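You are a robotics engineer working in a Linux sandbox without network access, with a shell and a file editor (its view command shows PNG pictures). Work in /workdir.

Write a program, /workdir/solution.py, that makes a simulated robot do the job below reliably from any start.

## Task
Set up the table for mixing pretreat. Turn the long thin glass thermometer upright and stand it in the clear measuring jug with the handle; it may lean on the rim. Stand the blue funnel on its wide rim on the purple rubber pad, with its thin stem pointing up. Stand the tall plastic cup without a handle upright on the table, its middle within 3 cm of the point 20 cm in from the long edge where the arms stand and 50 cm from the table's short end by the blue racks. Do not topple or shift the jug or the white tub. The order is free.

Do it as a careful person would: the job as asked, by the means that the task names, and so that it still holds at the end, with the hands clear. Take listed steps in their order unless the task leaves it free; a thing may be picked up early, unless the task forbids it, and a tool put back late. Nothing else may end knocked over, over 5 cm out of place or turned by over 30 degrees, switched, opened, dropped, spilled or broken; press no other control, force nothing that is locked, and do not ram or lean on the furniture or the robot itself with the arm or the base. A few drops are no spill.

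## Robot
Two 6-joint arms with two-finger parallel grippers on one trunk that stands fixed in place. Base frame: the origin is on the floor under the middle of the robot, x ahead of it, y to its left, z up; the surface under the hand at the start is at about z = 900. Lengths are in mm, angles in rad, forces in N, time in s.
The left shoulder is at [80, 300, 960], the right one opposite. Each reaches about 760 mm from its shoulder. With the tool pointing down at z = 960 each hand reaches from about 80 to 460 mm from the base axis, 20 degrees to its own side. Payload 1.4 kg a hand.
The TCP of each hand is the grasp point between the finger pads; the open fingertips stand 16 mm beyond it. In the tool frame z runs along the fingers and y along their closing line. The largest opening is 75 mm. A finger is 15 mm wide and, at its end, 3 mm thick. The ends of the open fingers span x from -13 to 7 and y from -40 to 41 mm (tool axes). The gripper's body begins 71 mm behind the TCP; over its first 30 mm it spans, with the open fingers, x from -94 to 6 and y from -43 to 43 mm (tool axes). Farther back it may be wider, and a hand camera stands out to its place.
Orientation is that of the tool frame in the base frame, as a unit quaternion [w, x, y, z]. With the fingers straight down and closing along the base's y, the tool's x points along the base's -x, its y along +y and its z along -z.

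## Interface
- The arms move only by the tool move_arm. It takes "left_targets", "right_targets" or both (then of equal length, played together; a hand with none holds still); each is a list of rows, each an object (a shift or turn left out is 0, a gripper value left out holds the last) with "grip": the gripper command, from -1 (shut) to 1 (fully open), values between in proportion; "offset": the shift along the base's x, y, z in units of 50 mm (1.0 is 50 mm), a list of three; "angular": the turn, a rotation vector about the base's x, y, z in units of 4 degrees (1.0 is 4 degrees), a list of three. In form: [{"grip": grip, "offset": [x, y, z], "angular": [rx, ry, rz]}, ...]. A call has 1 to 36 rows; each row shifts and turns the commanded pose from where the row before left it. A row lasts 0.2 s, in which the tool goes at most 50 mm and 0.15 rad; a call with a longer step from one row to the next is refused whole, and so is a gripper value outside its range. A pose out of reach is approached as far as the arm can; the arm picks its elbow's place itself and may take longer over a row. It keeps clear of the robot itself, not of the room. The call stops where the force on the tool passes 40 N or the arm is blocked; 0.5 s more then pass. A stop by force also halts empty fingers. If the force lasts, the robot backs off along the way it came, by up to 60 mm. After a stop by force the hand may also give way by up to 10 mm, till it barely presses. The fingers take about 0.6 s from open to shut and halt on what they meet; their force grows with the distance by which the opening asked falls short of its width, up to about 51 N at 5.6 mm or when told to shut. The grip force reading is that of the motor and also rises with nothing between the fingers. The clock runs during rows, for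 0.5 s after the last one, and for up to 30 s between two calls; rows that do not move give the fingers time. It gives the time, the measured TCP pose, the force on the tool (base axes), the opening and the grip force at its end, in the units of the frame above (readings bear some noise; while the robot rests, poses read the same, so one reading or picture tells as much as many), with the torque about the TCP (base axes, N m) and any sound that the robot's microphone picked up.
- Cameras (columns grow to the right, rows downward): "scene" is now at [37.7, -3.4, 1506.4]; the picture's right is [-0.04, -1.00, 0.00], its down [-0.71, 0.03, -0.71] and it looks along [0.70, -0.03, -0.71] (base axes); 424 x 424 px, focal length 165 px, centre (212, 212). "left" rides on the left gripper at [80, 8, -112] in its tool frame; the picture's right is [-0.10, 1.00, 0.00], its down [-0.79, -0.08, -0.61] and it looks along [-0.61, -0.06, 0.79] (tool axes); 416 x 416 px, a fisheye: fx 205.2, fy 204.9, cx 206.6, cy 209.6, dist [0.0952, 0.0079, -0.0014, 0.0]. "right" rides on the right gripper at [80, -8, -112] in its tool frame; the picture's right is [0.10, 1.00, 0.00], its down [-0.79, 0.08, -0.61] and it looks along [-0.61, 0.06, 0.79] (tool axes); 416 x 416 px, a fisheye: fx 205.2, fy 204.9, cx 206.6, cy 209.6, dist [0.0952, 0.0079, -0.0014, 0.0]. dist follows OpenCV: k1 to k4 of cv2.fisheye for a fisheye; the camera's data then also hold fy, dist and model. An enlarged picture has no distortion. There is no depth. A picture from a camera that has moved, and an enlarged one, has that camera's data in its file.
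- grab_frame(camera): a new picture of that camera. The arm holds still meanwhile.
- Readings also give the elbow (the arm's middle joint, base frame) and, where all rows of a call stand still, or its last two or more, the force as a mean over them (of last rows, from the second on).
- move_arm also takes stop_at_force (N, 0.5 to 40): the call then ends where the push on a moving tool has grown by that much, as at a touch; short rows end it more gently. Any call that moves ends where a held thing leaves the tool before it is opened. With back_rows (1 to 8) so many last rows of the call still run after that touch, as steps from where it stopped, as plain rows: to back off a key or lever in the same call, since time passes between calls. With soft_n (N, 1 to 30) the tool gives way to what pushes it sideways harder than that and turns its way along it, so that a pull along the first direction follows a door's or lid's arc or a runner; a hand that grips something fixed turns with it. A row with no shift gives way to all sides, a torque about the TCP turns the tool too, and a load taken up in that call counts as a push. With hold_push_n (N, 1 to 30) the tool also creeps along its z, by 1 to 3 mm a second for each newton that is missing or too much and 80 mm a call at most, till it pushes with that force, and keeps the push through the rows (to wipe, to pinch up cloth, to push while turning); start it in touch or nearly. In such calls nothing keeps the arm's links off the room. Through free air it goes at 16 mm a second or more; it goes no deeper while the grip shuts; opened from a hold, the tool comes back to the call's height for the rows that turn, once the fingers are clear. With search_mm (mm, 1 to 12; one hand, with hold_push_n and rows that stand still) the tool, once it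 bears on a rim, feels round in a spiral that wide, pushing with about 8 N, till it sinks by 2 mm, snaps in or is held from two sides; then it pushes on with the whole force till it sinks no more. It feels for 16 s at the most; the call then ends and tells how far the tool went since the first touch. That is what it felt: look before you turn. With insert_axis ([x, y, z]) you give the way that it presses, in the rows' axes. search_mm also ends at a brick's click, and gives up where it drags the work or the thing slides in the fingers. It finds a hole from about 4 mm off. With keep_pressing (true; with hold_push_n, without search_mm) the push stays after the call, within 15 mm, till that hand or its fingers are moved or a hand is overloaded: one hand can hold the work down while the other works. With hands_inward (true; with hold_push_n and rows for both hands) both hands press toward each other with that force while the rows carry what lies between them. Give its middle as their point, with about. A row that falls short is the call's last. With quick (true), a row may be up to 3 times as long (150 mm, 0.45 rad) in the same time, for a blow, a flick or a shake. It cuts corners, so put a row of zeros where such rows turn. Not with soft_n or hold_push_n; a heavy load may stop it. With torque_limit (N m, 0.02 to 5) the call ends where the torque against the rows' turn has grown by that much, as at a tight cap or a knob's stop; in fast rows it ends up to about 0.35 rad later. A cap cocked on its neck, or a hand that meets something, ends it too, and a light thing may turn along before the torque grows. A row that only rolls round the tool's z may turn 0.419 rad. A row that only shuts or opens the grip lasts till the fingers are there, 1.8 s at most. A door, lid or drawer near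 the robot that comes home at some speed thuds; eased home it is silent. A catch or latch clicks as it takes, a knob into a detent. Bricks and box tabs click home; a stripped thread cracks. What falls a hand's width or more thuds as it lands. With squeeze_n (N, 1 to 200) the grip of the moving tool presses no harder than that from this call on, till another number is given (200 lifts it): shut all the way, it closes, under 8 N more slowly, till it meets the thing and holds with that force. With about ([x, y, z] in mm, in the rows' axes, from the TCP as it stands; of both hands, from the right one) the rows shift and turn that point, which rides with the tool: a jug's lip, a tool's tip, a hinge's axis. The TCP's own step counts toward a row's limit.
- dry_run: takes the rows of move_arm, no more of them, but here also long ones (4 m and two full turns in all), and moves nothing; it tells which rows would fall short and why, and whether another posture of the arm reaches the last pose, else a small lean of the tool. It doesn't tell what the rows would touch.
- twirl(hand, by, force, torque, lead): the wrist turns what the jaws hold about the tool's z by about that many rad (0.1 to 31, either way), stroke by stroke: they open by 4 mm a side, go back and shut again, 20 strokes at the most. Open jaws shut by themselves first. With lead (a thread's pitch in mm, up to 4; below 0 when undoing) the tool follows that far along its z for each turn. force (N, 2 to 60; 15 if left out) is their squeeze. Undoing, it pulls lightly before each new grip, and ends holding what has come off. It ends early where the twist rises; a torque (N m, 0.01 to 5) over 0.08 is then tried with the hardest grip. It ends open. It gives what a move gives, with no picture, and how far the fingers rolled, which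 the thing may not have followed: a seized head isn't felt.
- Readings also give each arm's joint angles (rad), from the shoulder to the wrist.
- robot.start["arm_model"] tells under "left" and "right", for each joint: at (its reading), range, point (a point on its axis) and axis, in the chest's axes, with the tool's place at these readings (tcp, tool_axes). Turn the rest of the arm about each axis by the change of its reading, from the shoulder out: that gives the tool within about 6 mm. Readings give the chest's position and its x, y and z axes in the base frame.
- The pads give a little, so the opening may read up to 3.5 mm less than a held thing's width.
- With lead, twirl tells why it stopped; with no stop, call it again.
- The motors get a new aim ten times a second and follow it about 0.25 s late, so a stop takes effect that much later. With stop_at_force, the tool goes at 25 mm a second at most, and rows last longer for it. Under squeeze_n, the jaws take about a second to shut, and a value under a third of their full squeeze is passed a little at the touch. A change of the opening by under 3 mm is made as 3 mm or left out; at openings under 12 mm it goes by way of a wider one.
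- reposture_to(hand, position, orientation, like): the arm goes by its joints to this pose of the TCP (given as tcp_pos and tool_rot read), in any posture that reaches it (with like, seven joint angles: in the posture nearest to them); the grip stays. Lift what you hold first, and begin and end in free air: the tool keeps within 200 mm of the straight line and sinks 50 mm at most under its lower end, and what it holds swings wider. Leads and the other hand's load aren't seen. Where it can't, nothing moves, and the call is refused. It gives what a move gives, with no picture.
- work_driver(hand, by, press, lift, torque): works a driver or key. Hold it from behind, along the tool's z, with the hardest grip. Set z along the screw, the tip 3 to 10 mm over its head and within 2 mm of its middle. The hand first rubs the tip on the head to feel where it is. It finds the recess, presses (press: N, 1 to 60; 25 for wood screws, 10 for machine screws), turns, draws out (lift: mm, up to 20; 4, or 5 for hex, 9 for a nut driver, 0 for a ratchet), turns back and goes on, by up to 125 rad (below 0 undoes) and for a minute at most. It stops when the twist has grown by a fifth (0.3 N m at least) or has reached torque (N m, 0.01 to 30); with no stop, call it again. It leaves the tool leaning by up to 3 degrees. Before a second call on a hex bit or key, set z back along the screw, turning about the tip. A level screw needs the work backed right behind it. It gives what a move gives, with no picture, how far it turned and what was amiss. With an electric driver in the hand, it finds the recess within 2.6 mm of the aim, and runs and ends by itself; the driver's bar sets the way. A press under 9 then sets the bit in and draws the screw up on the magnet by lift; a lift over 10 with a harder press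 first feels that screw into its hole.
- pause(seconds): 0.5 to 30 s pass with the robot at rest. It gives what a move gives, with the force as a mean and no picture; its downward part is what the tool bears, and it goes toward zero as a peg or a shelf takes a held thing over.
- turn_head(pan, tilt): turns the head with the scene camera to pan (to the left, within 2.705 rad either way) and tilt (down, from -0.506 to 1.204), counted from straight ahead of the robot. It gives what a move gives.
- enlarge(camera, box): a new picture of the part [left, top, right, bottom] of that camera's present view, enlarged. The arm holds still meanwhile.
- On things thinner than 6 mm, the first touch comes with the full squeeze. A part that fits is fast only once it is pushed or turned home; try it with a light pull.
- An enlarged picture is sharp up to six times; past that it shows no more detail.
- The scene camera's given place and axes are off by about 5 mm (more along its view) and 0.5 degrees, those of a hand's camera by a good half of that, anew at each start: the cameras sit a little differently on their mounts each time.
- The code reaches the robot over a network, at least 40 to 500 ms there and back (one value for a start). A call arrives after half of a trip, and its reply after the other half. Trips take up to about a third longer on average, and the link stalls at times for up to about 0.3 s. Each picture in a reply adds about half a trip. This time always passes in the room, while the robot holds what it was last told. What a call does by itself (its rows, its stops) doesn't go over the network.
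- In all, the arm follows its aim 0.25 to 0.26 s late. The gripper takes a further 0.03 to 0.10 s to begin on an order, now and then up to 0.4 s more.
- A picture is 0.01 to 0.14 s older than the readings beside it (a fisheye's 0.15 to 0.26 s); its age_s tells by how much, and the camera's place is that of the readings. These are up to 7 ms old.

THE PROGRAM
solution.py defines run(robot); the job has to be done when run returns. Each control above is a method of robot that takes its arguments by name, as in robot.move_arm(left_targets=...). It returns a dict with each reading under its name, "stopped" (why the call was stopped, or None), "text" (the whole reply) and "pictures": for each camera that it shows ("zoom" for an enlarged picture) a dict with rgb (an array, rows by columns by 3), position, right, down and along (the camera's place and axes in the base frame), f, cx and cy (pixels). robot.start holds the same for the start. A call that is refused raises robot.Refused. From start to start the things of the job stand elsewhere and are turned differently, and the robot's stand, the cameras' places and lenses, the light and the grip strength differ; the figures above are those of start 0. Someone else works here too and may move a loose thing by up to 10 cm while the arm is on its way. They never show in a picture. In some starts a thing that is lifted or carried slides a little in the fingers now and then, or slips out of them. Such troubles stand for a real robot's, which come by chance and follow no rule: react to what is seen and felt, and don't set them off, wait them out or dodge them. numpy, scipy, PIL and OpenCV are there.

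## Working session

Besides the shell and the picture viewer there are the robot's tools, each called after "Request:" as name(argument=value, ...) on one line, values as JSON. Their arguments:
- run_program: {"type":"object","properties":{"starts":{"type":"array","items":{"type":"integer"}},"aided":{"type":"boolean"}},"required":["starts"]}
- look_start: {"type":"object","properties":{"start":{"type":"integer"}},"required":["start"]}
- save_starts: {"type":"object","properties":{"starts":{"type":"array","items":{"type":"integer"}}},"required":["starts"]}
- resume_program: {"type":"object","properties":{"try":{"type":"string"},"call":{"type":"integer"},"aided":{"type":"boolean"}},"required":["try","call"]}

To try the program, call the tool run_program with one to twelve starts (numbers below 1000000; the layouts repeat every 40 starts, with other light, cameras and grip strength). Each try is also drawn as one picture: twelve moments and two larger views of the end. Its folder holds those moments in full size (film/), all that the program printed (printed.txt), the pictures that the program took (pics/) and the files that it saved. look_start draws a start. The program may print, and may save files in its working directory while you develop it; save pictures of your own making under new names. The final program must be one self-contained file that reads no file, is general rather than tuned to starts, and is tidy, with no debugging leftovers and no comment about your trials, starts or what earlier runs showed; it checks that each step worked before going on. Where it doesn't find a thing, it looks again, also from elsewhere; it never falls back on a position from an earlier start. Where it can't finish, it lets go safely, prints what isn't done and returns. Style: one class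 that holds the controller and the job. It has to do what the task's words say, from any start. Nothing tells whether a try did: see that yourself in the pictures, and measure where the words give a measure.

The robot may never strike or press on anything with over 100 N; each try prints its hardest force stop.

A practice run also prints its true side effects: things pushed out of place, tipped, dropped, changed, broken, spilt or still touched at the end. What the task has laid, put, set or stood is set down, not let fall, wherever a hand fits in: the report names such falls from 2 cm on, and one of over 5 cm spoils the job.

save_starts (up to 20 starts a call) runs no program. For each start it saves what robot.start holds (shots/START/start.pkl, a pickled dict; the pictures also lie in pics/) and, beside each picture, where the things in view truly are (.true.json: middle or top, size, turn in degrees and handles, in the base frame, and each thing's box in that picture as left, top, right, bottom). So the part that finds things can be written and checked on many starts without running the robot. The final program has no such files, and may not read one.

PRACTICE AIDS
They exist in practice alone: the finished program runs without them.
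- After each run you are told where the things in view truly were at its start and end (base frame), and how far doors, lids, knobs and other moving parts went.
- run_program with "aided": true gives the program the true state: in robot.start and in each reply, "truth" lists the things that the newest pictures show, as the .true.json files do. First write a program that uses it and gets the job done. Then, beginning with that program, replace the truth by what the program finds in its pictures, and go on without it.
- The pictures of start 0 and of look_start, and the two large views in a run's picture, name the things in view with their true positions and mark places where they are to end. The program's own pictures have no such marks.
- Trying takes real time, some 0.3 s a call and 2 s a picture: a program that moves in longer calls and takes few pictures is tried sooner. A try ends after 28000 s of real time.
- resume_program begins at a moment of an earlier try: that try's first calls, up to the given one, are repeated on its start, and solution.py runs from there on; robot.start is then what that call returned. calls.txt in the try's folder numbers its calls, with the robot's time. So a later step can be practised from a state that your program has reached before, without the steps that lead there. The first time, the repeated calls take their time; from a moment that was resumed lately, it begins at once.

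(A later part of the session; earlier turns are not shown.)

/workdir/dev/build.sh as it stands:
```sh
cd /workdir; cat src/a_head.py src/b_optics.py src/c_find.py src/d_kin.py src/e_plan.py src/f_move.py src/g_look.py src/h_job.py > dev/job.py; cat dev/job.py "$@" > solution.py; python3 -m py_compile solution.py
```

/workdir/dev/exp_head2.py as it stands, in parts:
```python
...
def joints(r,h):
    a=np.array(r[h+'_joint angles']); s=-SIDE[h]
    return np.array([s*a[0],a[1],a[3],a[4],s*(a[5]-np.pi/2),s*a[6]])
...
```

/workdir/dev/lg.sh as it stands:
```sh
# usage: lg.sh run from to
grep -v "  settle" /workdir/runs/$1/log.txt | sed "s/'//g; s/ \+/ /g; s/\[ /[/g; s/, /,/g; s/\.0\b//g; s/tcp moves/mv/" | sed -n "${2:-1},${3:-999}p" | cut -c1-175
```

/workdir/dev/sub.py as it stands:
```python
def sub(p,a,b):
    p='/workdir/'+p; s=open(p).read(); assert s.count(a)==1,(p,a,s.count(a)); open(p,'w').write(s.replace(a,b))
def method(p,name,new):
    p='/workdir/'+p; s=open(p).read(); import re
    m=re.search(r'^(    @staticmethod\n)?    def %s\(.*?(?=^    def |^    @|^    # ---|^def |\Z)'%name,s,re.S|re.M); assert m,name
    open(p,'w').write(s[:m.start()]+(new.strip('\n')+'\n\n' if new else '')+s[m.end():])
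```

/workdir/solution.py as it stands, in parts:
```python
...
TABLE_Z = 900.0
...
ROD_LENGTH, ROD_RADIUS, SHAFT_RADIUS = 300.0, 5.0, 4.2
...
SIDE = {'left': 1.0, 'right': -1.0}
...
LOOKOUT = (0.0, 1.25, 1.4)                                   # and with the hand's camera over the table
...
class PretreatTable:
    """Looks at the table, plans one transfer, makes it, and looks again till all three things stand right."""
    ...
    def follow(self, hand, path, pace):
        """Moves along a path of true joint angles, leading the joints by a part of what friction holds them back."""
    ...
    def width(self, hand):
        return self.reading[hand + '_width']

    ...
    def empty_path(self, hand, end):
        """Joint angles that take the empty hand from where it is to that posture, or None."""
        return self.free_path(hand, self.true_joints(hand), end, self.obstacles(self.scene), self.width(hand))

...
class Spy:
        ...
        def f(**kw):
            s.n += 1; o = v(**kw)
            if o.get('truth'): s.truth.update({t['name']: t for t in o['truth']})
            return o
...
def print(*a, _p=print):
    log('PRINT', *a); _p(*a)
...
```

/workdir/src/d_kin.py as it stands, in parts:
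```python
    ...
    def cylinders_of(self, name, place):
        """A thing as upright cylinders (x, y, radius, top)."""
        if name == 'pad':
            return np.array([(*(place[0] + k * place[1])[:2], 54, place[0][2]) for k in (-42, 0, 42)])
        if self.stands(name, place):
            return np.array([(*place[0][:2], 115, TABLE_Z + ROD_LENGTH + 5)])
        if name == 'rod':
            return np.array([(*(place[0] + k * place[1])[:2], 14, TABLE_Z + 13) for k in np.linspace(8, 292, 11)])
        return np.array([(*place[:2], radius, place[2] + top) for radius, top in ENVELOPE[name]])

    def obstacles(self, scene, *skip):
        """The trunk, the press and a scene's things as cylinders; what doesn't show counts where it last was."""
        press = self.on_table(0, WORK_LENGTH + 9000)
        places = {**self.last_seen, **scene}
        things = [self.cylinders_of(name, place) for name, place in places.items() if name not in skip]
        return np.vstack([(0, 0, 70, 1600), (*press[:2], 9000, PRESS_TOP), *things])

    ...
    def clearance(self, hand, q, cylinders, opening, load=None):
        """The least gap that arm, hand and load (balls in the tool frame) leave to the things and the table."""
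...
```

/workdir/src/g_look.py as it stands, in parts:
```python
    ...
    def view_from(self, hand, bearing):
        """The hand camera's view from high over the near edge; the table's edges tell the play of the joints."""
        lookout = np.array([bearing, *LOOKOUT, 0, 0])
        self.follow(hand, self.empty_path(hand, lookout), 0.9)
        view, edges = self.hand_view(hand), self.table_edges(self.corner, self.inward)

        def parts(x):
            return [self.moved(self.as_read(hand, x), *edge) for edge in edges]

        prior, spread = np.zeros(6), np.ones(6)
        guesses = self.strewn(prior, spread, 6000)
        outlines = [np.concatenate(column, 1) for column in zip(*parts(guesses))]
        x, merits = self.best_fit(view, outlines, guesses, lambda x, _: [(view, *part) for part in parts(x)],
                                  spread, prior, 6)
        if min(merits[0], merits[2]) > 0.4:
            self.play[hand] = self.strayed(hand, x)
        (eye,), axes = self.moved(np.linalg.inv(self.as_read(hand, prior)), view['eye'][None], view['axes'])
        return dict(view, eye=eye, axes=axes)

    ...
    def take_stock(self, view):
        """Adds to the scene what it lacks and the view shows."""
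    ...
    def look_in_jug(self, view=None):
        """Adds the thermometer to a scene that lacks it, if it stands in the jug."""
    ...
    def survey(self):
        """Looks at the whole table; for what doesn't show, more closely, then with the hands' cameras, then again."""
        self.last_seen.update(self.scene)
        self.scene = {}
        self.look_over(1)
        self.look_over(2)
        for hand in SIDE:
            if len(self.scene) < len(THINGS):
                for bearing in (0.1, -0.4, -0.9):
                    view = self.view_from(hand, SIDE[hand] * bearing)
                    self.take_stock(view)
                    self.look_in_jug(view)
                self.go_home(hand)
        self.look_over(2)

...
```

Request:
run_program(starts=[40,41,43,44,46,47,49,50,51,52,53,54], aided=true)

```text
start 40: the program ran to its end; ended at 218 s after 136 calls; force stops 0; side effects: none; picture: runs/034_start40/film.png
truly, at the start (base frame, mm): lab thermometer middle [449.0, -94.0, 905.0], turned -45.0 degrees; measuring jug middle [621.0, -336.0, 972.0], turned -3.0 degrees; funnel middle [686.0, -15.0, 962.0], turned -116.0 degrees; rubber pad middle [500.0, 301.0, 906.0], turned 146.0 degrees; plastic cup middle [677.0, 376.0, 970.0], turned -126.0 degrees; white table far end top [680.0, -20.0, 900.0], turned 0.0 degrees; white ink tub middle [963.0, 170.0, 954.0], turned -148.0 degrees; sleeve hoop middle [427.0, -604.0, 989.0], turned -16.0 degrees; sleeve hoop middle [443.0, -610.0, 974.0], turned 0.0 degrees; bar clamp middle [322.0, -804.0, 791.0], turned 0.0 degrees; sleeve platen middle [473.0, -809.0, 941.0], turned 0.0 degrees
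truly, at the end (base frame, mm): lab thermometer middle [543.0, -332.0, 1051.0], turned 176.0 degrees; measuring jug middle [621.0, -336.0, 972.0], turned -3.0 degrees; funnel middle [499.0, 287.0, 974.0], turned -76.0 degrees; rubber pad middle [500.0, 301.0, 906.0], turned 146.0 degrees; plastic cup middle [498.0, 5.0, 970.0], turned -165.0 degrees; white table far end top [680.0, -20.0, 900.0], turned 0.0 degrees; white ink tub middle [963.0, 170.0, 954.0], turned -148.0 degrees; sleeve hoop middle [427.0, -604.0, 989.0], turned -16.0 degrees; bar clamp middle [322.0, -804.0, 791.0], turned 0.0 degrees; sleeve hoop middle [443.0, -610.0, 974.0], turned 0.0 degrees
truly, parts that move: second cuff lock turns from 0 (shut) to 100 (open) degrees: -1 at the start, -1 to -1 on the way, -1 at the end
Moving the rod: the right hand does not see the rod where it was
The table is set.

start 41: the program ran to its end; ended at 206 s after 118 calls; force stops 0; side effects: none; picture: runs/034_start41/film.png
truly, at the start (base frame, mm): lab thermometer middle [433.0, -57.0, 905.0], turned -91.0 degrees; measuring jug middle [575.0, -323.0, 972.0], turned -55.0 degrees; funnel middle [743.0, 10.0, 962.0], turned 103.0 degrees; rubber pad middle [491.0, 287.0, 906.0], turned -82.0 degrees; plastic cup middle [678.0, 287.0, 970.0], turned 92.0 degrees; white table far end top [780.0, -120.0, 900.0], turned 0.0 degrees; white ink tub middle [951.0, 19.0, 954.0], turned 156.0 degrees
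truly, at the end (base frame, mm): lab thermometer middle [516.0, -313.0, 1053.0], turned -173.0 degrees; measuring jug middle [575.0, -323.0, 972.0], turned -55.0 degrees; funnel middle [480.0, 281.0, 974.0], turned 136.0 degrees; rubber pad middle [491.0, 287.0, 906.0], turned -82.0 degrees; plastic cup middle [603.0, -101.0, 970.0], turned 72.0 degrees; white table far end top [780.0, -120.0, 900.0], turned 0.0 degrees; white ink tub middle [951.0, 19.0, 954.0], turned 156.0 degrees
The table is set.

start 43: the program ran to its end; ended at 231 s after 118 calls; force stops 0; side effects: none; picture: runs/034_start43/film.png
truly, at the start (base frame, mm): lab thermometer middle [425.0, 23.0, 905.0], turned 78.0 degrees; measuring jug middle [374.0, -219.0, 972.0], turned 7.0 degrees; funnel middle [583.0, 103.0, 962.0], turned 93.0 degrees; rubber pad middle [425.0, 329.0, 906.0], turned -111.0 degrees; plastic cup middle [669.0, 311.0, 970.0], turned -103.0 degrees; white table far end top [680.0, 80.0, 900.0], turned 0.0 degrees; white ink tub middle [803.0, 178.0, 954.0], turned 50.0 degrees; sleeve hoop middle [427.0, -504.0, 989.0], turned -16.0 degrees; sleeve hoop middle [443.0, -510.0, 974.0], turned 0.0 degrees; bar clamp middle [322.0, -704.0, 791.0], turned 0.0 degrees; sleeve platen middle [473.0, -709.0, 941.0], turned 0.0 degrees; clamp jaw middle [259.0, -704.0, 774.0], slid to 0.5 (shut 0.0, open -105.0)
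truly, at the end (base frame, mm): lab thermometer middle [359.0, -170.0, 1053.0], turned 83.0 degrees; measuring jug middle [375.0, -219.0, 972.0], turned 7.0 degrees; funnel middle [423.0, 334.0, 974.0], turned 112.0 degrees; rubber pad middle [425.0, 329.0, 906.0], turned -111.0 degrees; plastic cup middle [503.0, 91.0, 970.0], turned -127.0 degrees; white ink tub middle [803.0, 178.0, 954.0], turned 50.0 degrees; bar clamp middle [322.0, -704.0, 791.0], turned 0.0 degrees; sleeve hoop middle [427.0, -504.0, 989.0], turned -16.0 degrees; sleeve hoop middle [443.0, -510.0, 974.0], turned 0.0 degrees
truly, parts that move: clamp jaw slides from 0 (shut) to -105 (open) mm: 0.5 at the start, 0.5 to 0.5 on the way, 0.5 at the end
The table is set.

start 44: the program ran to its end; ended at 226 s after 115 calls; force stops 0; side effects: none; picture: runs/034_start44/film.png
truly, at the start (base frame, mm): lab thermometer middle [401.0, 24.0, 905.0], turned -41.0 degrees; measuring jug middle [418.0, -301.0, 972.0], turned 174.0 degrees; funnel middle [724.0, 66.0, 962.0], turned -31.0 degrees; rubber pad middle [550.0, 225.0, 906.0], turned -104.0 degrees; plastic cup middle [717.0, 353.0, 970.0], turned -21.0 degrees; white table far end top [680.0, -20.0, 900.0], turned 0.0 degrees; white ink tub middle [800.0, 221.0, 954.0], turned 170.0 degrees; sleeve hoop middle [427.0, -604.0, 989.0], turned -16.0 degrees; sleeve hoop middle [443.0, -610.0, 974.0], turned 0.0 degrees; bar clamp middle [322.0, -804.0, 791.0], turned 0.0 degrees; sleeve platen middle [473.0, -809.0, 941.0], turned 0.0 degrees
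truly, at the end (base frame, mm): lab thermometer middle [392.0, -334.0, 1053.0], turned -150.0 degrees; measuring jug middle [418.0, -301.0, 972.0], turned 174.0 degrees; funnel middle [549.0, 219.0, 974.0], turned -24.0 degrees; rubber pad middle [550.0, 225.0, 906.0], turned -104.0 degrees; plastic cup middle [499.0, -4.0, 970.0], turned -48.0 degrees; white table far end top [680.0, -20.0, 900.0], turned 0.0 degrees; white ink tub middle [800.0, 221.0, 954.0], turned 170.0 degrees; sleeve hoop middle [427.0, -604.0, 989.0], turned -16.0 degrees; bar clamp middle [322.0, -804.0, 791.0], turned 0.0 degrees; sleeve hoop middle [443.0, -610.0, 974.0], turned 0.0 degrees
The table is set.

start 46: the program ran to its end; ended at 390 s after 239 calls; force stops 0; side effects: none; picture: runs/034_start46/film.png
truly, at the start (base frame, mm): lab thermometer middle [596.0, -27.0, 905.0], turned 74.0 degrees; measuring jug middle [588.0, -383.0, 972.0], turned 30.0 degrees; funnel middle [749.0, -37.0, 962.0], turned -91.0 degrees; rubber pad middle [523.0, 258.0, 906.0], turned -151.0 degrees; plastic cup middle [692.0, 328.0, 970.0], turned -132.0 degrees; white table far end top [830.0, -70.0, 900.0], turned 0.0 degrees; white ink tub middle [991.0, 206.0, 954.0], turned 52.0 degrees; sleeve hoop middle [577.0, -654.0, 989.0], turned -16.0 degrees; sleeve hoop middle [593.0, -660.0, 974.0], turned 0.0 degrees
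truly, at the end (base frame, mm): lab thermometer middle [551.0, -422.0, 1027.0], turned -121.0 degrees; measuring jug middle [588.0, -383.0, 972.0], turned 30.0 degrees; funnel middle [525.0, 248.0, 974.0], turned -64.0 degrees; rubber pad middle [523.0, 258.0, 906.0], turned -151.0 degrees; plastic cup middle [656.0, -49.0, 970.0], turned -167.0 degrees; white ink tub middle [991.0, 206.0, 954.0], turned 52.0 degrees
Moving the rod: the right hand has no room for a grip
Moving the cup: the left arm stopped: stopped in row 1 (left hand): the held thing left the tool; the commanded pose is now the measured one
The table is set.

start 47: the program ran to its end; ended at 321 s after 150 calls; force stops 0; side effects: none; picture: runs/034_start47/film.png
truly, at the start (base frame, mm): lab thermometer middle [446.0, 36.0, 905.0], turned 100.0 degrees; measuring jug middle [455.0, -291.0, 972.0], turned 15.0 degrees; funnel middle [656.0, -71.0, 962.0], turned 132.0 degrees; rubber pad middle [453.0, 295.0, 906.0], turned -178.0 degrees; plastic cup middle [612.0, 260.0, 970.0], turned -65.0 degrees; white table far end top [730.0, 30.0, 900.0], turned 0.0 degrees; white ink tub middle [846.0, 202.0, 954.0], turned -139.0 degrees; sleeve hoop middle [477.0, -554.0, 989.0], turned -16.0 degrees; sleeve hoop middle [493.0, -560.0, 974.0], turned 0.0 degrees; bar clamp middle [372.0, -754.0, 791.0], turned 0.0 degrees; clamp jaw middle [309.0, -754.0, 774.0], slid to 0.5 (shut 0.0, open -105.0); sleeve platen middle [523.0, -759.0, 941.0], turned 0.0 degrees
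truly, at the end (base frame, mm): lab thermometer middle [380.0, -311.0, 1051.0], turned -146.0 degrees; measuring jug middle [455.0, -291.0, 972.0], turned 15.0 degrees; funnel middle [447.0, 293.0, 974.0], turned 165.0 degrees; rubber pad middle [453.0, 295.0, 906.0], turned -179.0 degrees; plastic cup middle [551.0, 45.0, 970.0], turned -87.0 degrees; white table far end top [730.0, 30.0, 900.0], turned 0.0 degrees; white ink tub middle [846.0, 202.0, 954.0], turned -139.0 degrees; bar clamp middle [372.0, -754.0, 791.0], turned 0.0 degrees; sleeve hoop middle [477.0, -554.0, 989.0], turned -16.0 degrees; sleeve hoop middle [493.0, -560.0, 974.0], turned 0.0 degrees
truly, parts that move: clamp jaw slides from 0 (shut) to -105 (open) mm: 0.5 at the start, 0.5 to 0.5 on the way, 0.5 at the end
Moving the rod: the right hand does not see the rod where it was
The table is set.

start 49: the program ran to its end; ended at 284 s after 156 calls; force stops 0; side effects: none; picture: runs/034_start49/film.png
truly, at the start (base frame, mm): lab thermometer middle [470.0, 1.0, 905.0], turned -102.0 degrees; measuring jug middle [481.0, -322.0, 972.0], turned -30.0 degrees; funnel middle [599.0, 7.0, 962.0], turned 96.0 degrees; rubber pad middle [501.0, 227.0, 906.0], turned 18.0 degrees; plastic cup middle [715.0, 173.0, 970.0], turned -13.0 degrees; white table far end top [730.0, -170.0, 900.0], turned 0.0 degrees; white ink tub middle [933.0, 44.0, 954.0], turned 141.0 degrees
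truly, at the end (base frame, mm): lab thermometer middle [429.0, -311.0, 1028.0], turned -176.0 degrees; measuring jug middle [481.0, -322.0, 972.0], turned -29.0 degrees; funnel middle [490.0, 229.0, 974.0], turned 117.0 degrees; rubber pad middle [501.0, 227.0, 906.0], turned 18.0 degrees; plastic cup middle [564.0, -150.0, 970.0], turned -36.0 degrees; white table far end top [730.0, -170.0, 900.0], turned 0.0 degrees; white ink tub middle [933.0, 44.0, 954.0], turned 141.0 degrees
Moving the rod: the right hand does not see the rod where it was
The table is set.

start 50: the program ran to its end; ended at 196 s after 123 calls; force stops 0; side effects: none; picture: runs/034_start50/film.png
truly, at the start (base frame, mm): lab thermometer middle [523.0, -5.0, 905.0], turned -102.0 degrees; measuring jug middle [549.0, -348.0, 972.0], turned 50.0 degrees; funnel middle [680.0, 41.0, 962.0], turned -13.0 degrees; rubber pad middle [542.0, 270.0, 906.0], turned 46.0 degrees; plastic cup middle [697.0, 187.0, 970.0], turned -107.0 degrees; white table far end top [830.0, -70.0, 900.0], turned 0.0 degrees; white ink tub middle [955.0, 176.0, 954.0], turned 102.0 degrees
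truly, at the end (base frame, mm): lab thermometer middle [488.0, -360.0, 1053.0], turned -172.0 degrees; measuring jug middle [549.0, -348.0, 972.0], turned 50.0 degrees; funnel middle [550.0, 267.0, 974.0], turned 3.0 degrees; rubber pad middle [542.0, 270.0, 906.0], turned 46.0 degrees; plastic cup middle [643.0, -57.0, 970.0], turned -136.0 degrees; white ink tub middle [955.0, 176.0, 954.0], turned 102.0 degrees
The table is set.

start 51: the program ran to its end; ended at 300 s after 157 calls; force stops 0; side effects: none; picture: runs/034_start51/film.png
truly, at the start (base frame, mm): lab thermometer middle [431.0, 5.0, 905.0], turned 88.0 degrees; measuring jug middle [377.0, -337.0, 972.0], turned 18.0 degrees; funnel middle [597.0, -20.0, 962.0], turned 96.0 degrees; rubber pad middle [397.0, 258.0, 906.0], turned 79.0 degrees; plastic cup middle [643.0, 285.0, 970.0], turned -94.0 degrees; white table far end top [680.0, -20.0, 900.0], turned 0.0 degrees; white ink tub middle [687.0, 140.0, 954.0], turned 62.0 degrees; sleeve hoop middle [427.0, -604.0, 989.0], turned -16.0 degrees; sleeve hoop middle [443.0, -610.0, 974.0], turned 0.0 degrees; bar clamp middle [322.0, -804.0, 791.0], turned 0.0 degrees; sleeve platen middle [473.0, -809.0, 941.0], turned 0.0 degrees; lid middle [687.0, 140.0, 1006.0], turned 62.0 degrees
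truly, at the end (base frame, mm): lab thermometer middle [391.0, -368.0, 1028.0], turned -35.0 degrees; measuring jug middle [377.0, -337.0, 972.0], turned 18.0 degrees; funnel middle [398.0, 260.0, 974.0], turned 118.0 degrees; rubber pad middle [397.0, 258.0, 906.0], turned 79.0 degrees; plastic cup middle [508.0, -13.0, 970.0], turned -130.0 degrees; white table far end top [680.0, -20.0, 900.0], turned 0.0 degrees; white ink tub middle [687.0, 140.0, 954.0], turned 62.0 degrees; sleeve hoop middle [427.0, -604.0, 989.0], turned -16.0 degrees; bar clamp middle [322.0, -804.0, 791.0], turned 0.0 degrees; sleeve hoop middle [443.0, -610.0, 974.0], turned 0.0 degrees
Moving the cup: the left hand does not see the cup where it was
The table is set.

start 52: the program ran to its end; ended at 285 s after 150 calls; force stops 0; side effects: none; picture: runs/034_start52/film.png
truly, at the start (base frame, mm): lab thermometer middle [422.0, -136.0, 905.0], turned -40.0 degrees; measuring jug middle [415.0, -332.0, 972.0], turned -178.0 degrees; funnel middle [721.0, -90.0, 962.0], turned -22.0 degrees; rubber pad middle [381.0, 121.0, 906.0], turned 3.0 degrees; plastic cup middle [620.0, 261.0, 970.0], turned -94.0 degrees; white table far end top [680.0, -20.0, 900.0], turned 0.0 degrees; white ink tub middle [815.0, 134.0, 954.0], turned -163.0 degrees; sleeve hoop middle [427.0, -604.0, 989.0], turned -16.0 degrees; sleeve hoop middle [443.0, -610.0, 974.0], turned 0.0 degrees; bar clamp middle [322.0, -804.0, 791.0], turned 0.0 degrees; sleeve platen middle [473.0, -809.0, 941.0], turned 0.0 degrees
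truly, at the end (base frame, mm): lab thermometer middle [378.0, -332.0, 1053.0], turned -179.0 degrees; measuring jug middle [415.0, -332.0, 972.0], turned -178.0 degrees; funnel middle [388.0, 131.0, 974.0], turned 13.0 degrees; rubber pad middle [381.0, 121.0, 906.0], turned 3.0 degrees; plastic cup middle [497.0, -13.0, 970.0], turned -127.0 degrees; white ink tub middle [815.0, 134.0, 954.0], turned -163.0 degrees; sleeve hoop middle [427.0, -604.0, 989.0], turned -16.0 degrees; bar clamp middle [322.0, -804.0, 791.0], turned 0.0 degrees; sleeve hoop middle [443.0, -610.0, 974.0], turned 0.0 degrees
Moving the rod: the left hand does not see the rod where it was
The table is set.

start 53: the program ran to its end; ended at 246 s after 143 calls; force stops 0; side effects: none; picture: runs/034_start53/film.png
truly, at the start (base frame, mm): lab thermometer middle [532.0, -48.0, 905.0], turned -99.0 degrees; measuring jug middle [392.0, -288.0, 972.0], turned -65.0 degrees; funnel middle [670.0, 63.0, 962.0], turned 118.0 degrees; rubber pad middle [469.0, 284.0, 906.0], turned -12.0 degrees; plastic cup middle [718.0, 253.0, 970.0], turned -66.0 degrees; white table far end top [680.0, -20.0, 900.0], turned 0.0 degrees; white ink tub middle [860.0, 177.0, 954.0], turned -11.0 degrees; sleeve hoop middle [427.0, -604.0, 989.0], turned -16.0 degrees; sleeve hoop middle [443.0, -610.0, 974.0], turned 0.0 degrees; bar clamp middle [322.0, -804.0, 791.0], turned 0.0 degrees; sleeve platen middle [473.0, -809.0, 941.0], turned 0.0 degrees
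truly, at the end (base frame, mm): lab thermometer middle [347.0, -236.0, 1053.0], turned 135.0 degrees; measuring jug middle [392.0, -288.0, 972.0], turned -65.0 degrees; funnel middle [465.0, 288.0, 974.0], turned 133.0 degrees; rubber pad middle [469.0, 284.0, 906.0], turned -12.0 degrees; plastic cup middle [509.0, -1.0, 970.0], turned -96.0 degrees; white ink tub middle [860.0, 177.0, 954.0], turned -11.0 degrees; sleeve hoop middle [427.0, -604.0, 989.0], turned -16.0 degrees; bar clamp middle [322.0, -804.0, 791.0], turned 0.0 degrees; sleeve hoop middle [443.0, -610.0, 974.0], turned 0.0 degrees
The table is set.

start 54: the program ran to its end; ended at 206 s after 129 calls; force stops 0; side effects: none; picture: runs/034_start54/film.png
truly, at the start (base frame, mm): lab thermometer middle [345.0, -148.0, 905.0], turned -109.0 degrees; measuring jug middle [491.0, -447.0, 972.0], turned 162.0 degrees; funnel middle [729.0, -138.0, 962.0], turned -30.0 degrees; rubber pad middle [476.0, 43.0, 906.0], turned 86.0 degrees; plastic cup middle [684.0, 185.0, 970.0], turned -180.0 degrees; white table far end top [680.0, -120.0, 900.0], turned 0.0 degrees; white ink tub middle [838.0, 19.0, 954.0], turned -173.0 degrees; sleeve hoop middle [427.0, -704.0, 989.0], turned -16.0 degrees; sleeve hoop middle [443.0, -710.0, 974.0], turned 0.0 degrees
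truly, at the end (base frame, mm): lab thermometer middle [463.0, -422.0, 1053.0], turned 151.0 degrees; measuring jug middle [491.0, -447.0, 972.0], turned 162.0 degrees; funnel middle [484.0, 44.0, 974.0], turned -5.0 degrees; rubber pad middle [476.0, 43.0, 906.0], turned 86.0 degrees; plastic cup middle [505.0, -103.0, 970.0], turned 162.0 degrees; white table far end top [680.0, -120.0, 900.0], turned 0.0 degrees; white ink tub middle [838.0, 19.0, 954.0], turned -173.0 degrees; sleeve hoop middle [427.0, -704.0, 989.0], turned -16.0 degrees; sleeve hoop middle [443.0, -710.0, 974.0], turned 0.0 degrees
truly, parts that move: second cuff lock turns from 0 (shut) to 100 (open) degrees: -1 at the start, -1 to -1 on the way, -1 at the end
The table is set.
```

```bash
cd /workdir; for s in 40 47 49 51 52; do echo == $s; sh dev/lg.sh 034_start$s | grep -B3 -A2 "PRINT Mov" | cut -c1-170 | grep -v RECOVER; done; echo == 46;  sh dev/lg.sh 034_start46 | grep -B4 -A3 "PRINT Mov" | cut -c1-170
```

```text
== 40
#82 138s sight [0.3 1.2 -1.3 0.1 1.3 -1.3] [3.1 -1.6] [yellow] [51.] mv [-0.5 -0. -0.7] TRUE [499,-99,906] y-45 t0 z[900,911]
#88 145s touch True [506.7 -147.4 917.6] err [-0.3 -0.4 -2.9] calls 3
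#89 145s sight [0.3 0.2 -0.3 -0.8 1.3 -1.3] NONE [] [4.] mv [0. 0. 0.] TRUE [514,-100,906] y-45 t0 z[900,911]
PRINT Moving the rod: the right hand does not see the rod where it was
#97 157s SURVEY {pad: [497,301,912,-85,53,0],rod: [408,9,905,71,-71,0],funnel: [497,300,912],cup: [499,9,900],jug: [609,-331,900],tub: [962,175,900]} [cup,funnel]
== 47
#100 209s MAKE rod right cost 1.3 tilt 77 [232.9 0. 12.6] to [447.1 -293.3 900. 0. 0. 1. ]
#104 224s sight [-0.2 3.8 -4.2 3.3 0.3 1.1] [-2.1 2.8] [yellow] [53.] mv [1.1 -1.9 -3.5] TRUE [518,-81,905] y149 t0 z[900,911]
#106 226s sight [-0.2 3.8 -4.2 3.3 0.3 1.1] NONE [] [2.] mv [0. 0. 0.] TRUE [544,-139,906] y150 t0 z[900,911]
PRINT Moving the rod: the right hand does not see the rod where it was
#112 239s SURVEY {pad: [456,292,912,100,7,0],rod: [680,-215,905,-86,51,0],funnel: [463,289,912],cup: [556,45,900],jug: [447,-293,900],tub: [851,202,900]} [cup,funnel]
== 49
#24 42s MAKE rod right cost 2.1 tilt 62 [156.7 -0. 12.7] to [416. 126.4 905. -0. -1. 0. ]
#27 54s sight [0.3 2.1 -2.4 2.5 2. -0.9] [-1.2 0.4] [red] [70.] mv [1.6 -0.3 1.1] TRUE [470,1,905] y-102 t0 z[900,911]
#30 57s sight [0.3 2.1 -2.4 2.5 2. -0.9] NONE [] [24.] mv [0. 0. 0.] TRUE [436,-46,906] y-102 t0 z[900,911]
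PRINT Moving the rod: the right hand does not see the rod where it was
#35 67s SURVEY {pad: [504,223,912,94,34,0],rod: [472,101,905,-20,-98,0],funnel: [607,-4,900],cup: [721,172,900],jug: [474,-315,900],tub: [940,43,900]} []
== 51
#79 152s SURVEY {pad: [399,255,912,24,97,0],rod: [590,-148,905,-87,49,0],funnel: [406,251,912],cup: [646,284,900],jug: [366,-342,900],tub: [691,139,900]} [funnel]
#79 152s MAKE cup left cost 0.1 tilt 40 [-4.4 -47.1 138.3] to [503. -3.4 900. ]
#82 161s sight [-0.2 -2.8 3.2 -4. -0.3 0.7] [-5.3 0.3] [18. 74. 83.] mv [0.7 -0.7 -3.6] TRUE [695,308,970] y-94 t0 z[900,1040]
PRINT Moving the cup: the left hand does not see the cup where it was
#87 168s SURVEY {pad: [399,255,912,24,97,0],rod: [590,-148,905,-87,49,0],funnel: [406,251,912],cup: [698,307,900],jug: [366,-342,900],tub: [691,139,900]} [funnel]
== 52
#48 96s SURVEY {pad: [374,126,912,100,7,0],rod: [303,-35,905,77,-64,0],funnel: [373,132,912],cup: [615,267,900],jug: [427,-327,900],tub: [812,141,900]} [funnel]
#48 96s MAKE rod left cost 3.9 tilt 61 [83.3 -1.8 12.6] to [535.9 164.1 905. -0. -1. 0. ]
#51 108s sight [0.5 -4.6 4.6 -4. 0.7 2.2] NONE [] [2.] mv [0. 0. 0.] TRUE [405,-190,906] y-42 t0 z[900,911]
PRINT Moving the rod: the left hand does not see the rod where it was
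#56 116s SURVEY {pad: [374,126,912,100,7,0],rod: [289,-86,905,75,-66,0],funnel: [373,132,912],cup: [615,267,900],jug: [427,-327,900],tub: [812,141,900]} [funnel]
== 46
#117 195s SURVEY {pad: [519,257,912,88,47,0],funnel: [521,259,912],cup: [691,329,900],jug: [575,-386,900],tub: [990,208,900],rod: [747,-130,905,-87,50,0]} [funnel]
#117 195s MAKE rod right cost 7.1 tilt 75 [232.9 1.7 12.4] to [574.8 -386.3 900. 0. 0. 1. ]
#121 212s sight [0.3 -1.4 1.5 -1.4 1.3 -0.5] [-0. -0.1] [] [75.] mv [0.1 0.3 0. ] TRUE [617,-57,905] y150 t0 z[900,911]
#125 216s sight [0.3 -1.4 1.5 -1.4 1.3 -0.3] [4.4 -1.6] [yellow] [72.] mv [-0.3 0.1 0.1] TRUE [617,-57,905] y150 t0 z[900,911]
PRINT Moving the rod: the right hand has no room for a grip
#125 216s RECOVER None []
#142 228s SURVEY {pad: [519,257,912,88,47,0],funnel: [521,259,912],cup: [691,329,900],jug: [575,-386,900],tub: [990,208,900],rod: [747,-130,905,-87,50,0]} [funnel]
#142 228s MAKE rod right cost 8.5 tilt 75 [232.9 1.7 12.4] to [574.8 -386.3 900. 0. 0. 1. ]
--
#188 306s MAKE cup left cost 3.4 tilt 22 [0.2 47.3 139.9] to [649.3 -51.4 900. ]
#191 314s sight [0. 2.3 -2.4 3.8 -1.2 -3.9] [2.8 0. ] [78. 99. 57.] mv [0.9 -1.2 -5.5] TRUE [692,328,970] y-132 t0 z[900,1040]
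#193 317s sight [0. 2.3 -2.4 3.9 -1.1 -3.9] [-0.3 0.3] [74. 99. 43.] mv [-0.1 -0.3 0.3] TRUE [692,328,970] y-132 t0 z[900,1040]
#196 323s shut w 5.1 27.3
PRINT Moving the cup: the left arm stopped: stopped in row 1 (left hand): the held thing left the tool; the commanded pose is now the measured one
#198 326s RECOVER stopped in row 1 (left hand): the held thing left the tool; the commanded pose is now the measured one []
#203 334s touch True [685.3 375.9 1040. ] err [2.4 0.5 -9.1] calls 4
#212 344s SURVEY {pad: [519,257,912,88,47,0],funnel: [521,259,912],cup: [680,354,900],jug: [575,-387,900],tub: [990,208,900],rod: [575,-387,900,-39,-36,85]} [funnel,rod]
```

```bash
cd /workdir; python3 - <<'E'
import sys,re; sys.path.insert(0,'dev')
from sub import *
G='src/g_look.py'
sub(G,'''        """The hand camera's view from high over the near edge; the table's edges tell the play of the joints."""
        lookout = np.array([bearing, *LOOKOUT, 0, 0])
        self.follow(hand, self.empty_path(hand, lookout), 0.9)
''','''        """The hand camera's view from high over the near edge, or None if there is no room for the hand there.

        The table's edges in that view tell the play of the joints.
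        """
        lookout = np.array([bearing, *LOOKOUT, 0, 0])
        path = self.empty_path(hand, lookout)
        if path is None or self.clearance(hand, lookout, self.obstacles(self.scene), self.width(hand)) < 15:
            return None
        self.follow(hand, path, 0.9)
''')
sub(G,"""                    view = self.view_from(hand, SIDE[hand] * bearing)
                    self.take_stock(view)
                    self.look_in_jug(view)
""","""                    if view := self.view_from(hand, SIDE[hand] * bearing):
                        self.take_stock(view)
                        self.look_in_jug(view)
""")
sub('src/d_kin.py',"""            return np.array([(*place[0][:2], 115, TABLE_Z + ROD_LENGTH + 5)])
""","""            return np.array([(*place[0][:2], 115 + 35 * np.hypot(*place[1][:2]), TABLE_Z + ROD_LENGTH + 5)])
""")
E
cat > dev/t33.py <<'E'
import sys,numpy as np,types,os
src=''.join(open('src/'+f).read()+'\n' for f in sorted(os.listdir('src')) if f.endswith('.py'))
m=types.ModuleType('m'); exec(src,m.__dict__)
c=m.PretreatTable.__new__(m.PretreatTable); c.play={h:np.zeros(6) for h in m.SIDE}; c.last_seen={}; c.inward=np.array([1.,0,0])
for corner in ((300,300),(450,600),(300,600),(400,250)):
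  c.corner=np.array([*corner,900.])
  for sc in ({}, {'jug':np.array([366,-342,900.]),'cup':np.array([400,300,900.])}, {'rod':(np.array([366,-342,900.]),m.UP)}):
    print(corner,list(sc),[[round(float(c.clearance(h,np.array([m.SIDE[h]*b,*m.LOOKOUT,0,0]),c.obstacles(sc),20))) for b in (-0.15,0.1,-0.4,-0.9)] for h in m.SIDE])
E
python3 dev/t33.py; sh dev/build.sh; awk 'length>120{print NR": "$0}' solution.py; sed -n 1,100p solution.py
```

```text
(300, 300) [] [[198, 202, 190, 124], [198, 202, 190, 124]]
(300, 300) ['jug', 'cup'] [[70, 70, 98, 124], [64, 64, 75, 124]]
(300, 300) ['rod'] [[198, 202, 190, 124], [-61, -94, 3, 124]]
(450, 600) [] [[198, 202, 190, 124], [147, 86, 173, 124]]
(450, 600) ['jug', 'cup'] [[70, 70, 98, 124], [64, 64, 75, 124]]
(450, 600) ['rod'] [[198, 202, 190, 124], [-61, -94, 3, 124]]
(300, 600) [] [[198, 202, 190, 124], [147, 86, 170, 124]]
(300, 600) ['jug', 'cup'] [[70, 70, 98, 124], [64, 64, 75, 124]]
(300, 600) ['rod'] [[198, 202, 190, 124], [-61, -94, 3, 124]]
(400, 250) [] [[198, 202, 190, 124], [198, 202, 190, 124]]
(400, 250) ['jug', 'cup'] [[70, 70, 98, 124], [64, 64, 75, 124]]
(400, 250) ['rod'] [[198, 202, 190, 124], [-61, -94, 3, 124]]
"""Sets the table for mixing pretreat: thermometer into the jug, funnel onto the pad, cup onto its spot.

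Lengths are in mm and angles in radians unless a name or comment says degrees.
"""
import itertools

import cv2
import numpy as np
from scipy.optimize import least_squares
from scipy.spatial.transform import Rotation

UP = np.array([0.0, 0.0, 1.0])
TABLE_Z = 900.0
TABLE_DEPTH = 766.0
WORK_LENGTH = 1000.0            # of free table, from the short end to the sleeve press
PRESS_TOP = 1045.0
SPOT_IN, SPOT_ALONG = 200.0, 500.0

# Turned things as (radius, height) from the foot up.
PROFILE = {
    'cup': [(35.0, 0.0), (47.0, 136.0), (48.7, 138.5)],
    'funnel': [(57.5, 0.0), (57.5, 4.0), (8.0, 70.0), (5.6, 125.0)],
    'jug': [(50.0, 0.0), (60.0, 145.0)],
    'tub': [(31.0, 0.0), (43.0, 98.0), (47.0, 98.1), (47.0, 108.0)],
}
# The room that they take up, with handle or tab, as cylinders (radius, top).
ENVELOPE = {'cup': [(50, 141)], 'tub': [(49, 110)], 'jug': [(112, 147)],
            'funnel': [(78, 8), (50, 30), (30, 60), (12, 126)]}
# How well an outline has to show to the scene camera, and to a hand's camera.
MIN_MERIT = {'cup': 0.6, 'jug': 0.58, 'tub': 0.45, 'rod': 0.35}
SIGHT_MERIT = {'cup': 0.38, 'funnel': 0.45, 'rod': 0.45}
PAD_SIZE = (150.0, 85.0, 12.0)
ROD_LENGTH, ROD_RADIUS, SHAFT_RADIUS = 300.0, 5.0, 4.2
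BULB_AT, COLLAR_AT = 8.5, 281.5     # from the thermometer's lower end

SIDE = {'left': 1.0, 'right': -1.0}
JOINT_LOW = np.array([-2.0, -1.51, 0.42, -1.51, -1.51, -2.035])
JOINT_HIGH = np.array([2.0, 2.035, 2.95, 1.51, 1.51, 2.035])
JOINT_RESERVE = np.array([0.1, 0.1, 0.25, 0.16, 0.16, 0.2])  # that a plan should leave to the limits
JOINT_FRICTION = np.array([0.001, 0.013, 0.010, 0.009, 0.0015, 0.001])
# The independent ways in which the true joint angles stray from their readings, one standard deviation each.
PLAY_MODES = np.radians([[0.5, 0, 0, 0, 0, 0], [0, 2.5, -3.3, 2.8, 0, 0], [0, 0.45, 0.2, 0, 0, 0],
                         [0, 0, 0, 1.1, 0, 0], [0.35, 0, 0, 0, 1.8, 0], [0, 0, 0, 0, 0, 3.5]])
FLEX = np.array([0, -0.5, 1, -0.5, 0, 0])                    # hardly moves the tool of a stretched arm
WRIST_TO_TCP = np.array([44.0, 0.0, 166.3])
HOME = np.array([1.22, -0.30, 1.20, 1.00, 0.0, 0.0])         # hand high and out to the side
FOLDED = [(-0.45, 1.55, 1.45), (-0.55, 1.35, 1.45)]          # shoulder, elbow and wrist on the way there
LOOKOUT = (0.0, 1.25, 1.4)                                   # and with the hand's camera over the table
MAX_OPENING = 75.0

# The hand as balls (x, y, z, radius) in the tool frame; a finger's y counts from its inner face.
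FINGER_BALLS = np.array([(0, 1, 9, 7), (-4, 3, -8, 11), (-12, 6, -27, 18), (-14, 10, -52, 20),
                         (-55, 8, -55, 24)], float)
HAND_BALLS = np.array([(-44, 0, -95, 50), (-44, 0, -135, 40), (-44, 0, -166, 42), (-88, 0, -166, 36),
                       (45, 0, -120, 20), (80, 0, -112, 18)], float)
ARM_RADIUS = 40.0

OPENING = {'cup': 28.0, 'funnel': 50.0, 'rod': 36.0}
SQUEEZE = {'cup': 25.0, 'funnel': 20.0, 'rod': 22.0}
MAY_MOVE = 100.0                # how far someone else may shift a thing
CARRY_LIFT = {'cup': 30.0, 'funnel': 45.0, 'rod': 30.0}     # a funnel that slides down the fingers has to clear the pad
ROD_LEAN, ROD_OFF_MIDDLE = np.radians(5.5), 35.0
JUG_FLOOR = 4.0
OVER_JUG = 185.0                # of the thermometer's lower end, from the jug's floor
# A thing that stands too far from the arms' axes for a sure grip is first drawn nearer: with the shut fingers
# as far as these reach, and beyond that with the thermometer as a rake.
FAR = {'cup': 700.0, 'funnel': 752.0}
FINGER_REACH = 772.0
SWEPT_AT = {'cup': (41.0, 66.0), 'funnel': (7.5, 90.0)}     # radius and height, low enough for it not to tip
STOPOVER_COST = 6.0
MAX_TRANSFERS, MAX_SWEEPS = 12, 16                          # of one thing

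THINGS = ('pad', 'rod', 'funnel', 'cup', 'jug', 'tub')
TASKS = {'cup': 'the cup does not stand on its spot', 'funnel': 'the funnel does not stand on the pad',
         'rod': 'the thermometer does not stand in the jug'}


class PretreatTable:
    """Looks at the table, plans one transfer, makes it, and looks again till all three things stand right."""

    class Trouble(Exception):
        """A step didn't work out."""

    def __init__(self, robot):
        self.robot = robot
        self.mishaps = self.Trouble, robot.Refused, ValueError      # the last from a fit that breaks down
        self.reading = robot.start
        self.aim = {hand: self.read_pose(hand) for hand in SIDE}    # the commanded poses
        self.play = {hand: np.zeros(6) for hand in SIDE}            # true joint angles less their readings
        self.head_error = np.zeros(6)
        self.lens = self.corner = self.inward = None
        self.scene, self.last_seen = {}, {}                         # the things' places, now and at earlier looks
        self.sweep_limit = dict.fromkeys(FAR, FINGER_REACH)         # how far off the fingers still get beside a thing
        self.grips, self.grip_costs = {}, {}
        for name, grips in (('cup', self.cup_grips()), ('funnel', self.funnel_grips()), ('rod', self.rod_grips())):
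            self.grips[name], self.grip_costs[name] = (np.array(column) for column in zip(*grips))
        self.mistrust = {(name, hand): np.zeros(len(grips)) for name, grips in self.grips.items() for hand in SIDE}

    # ------------------------------------------------------------------ optics
```

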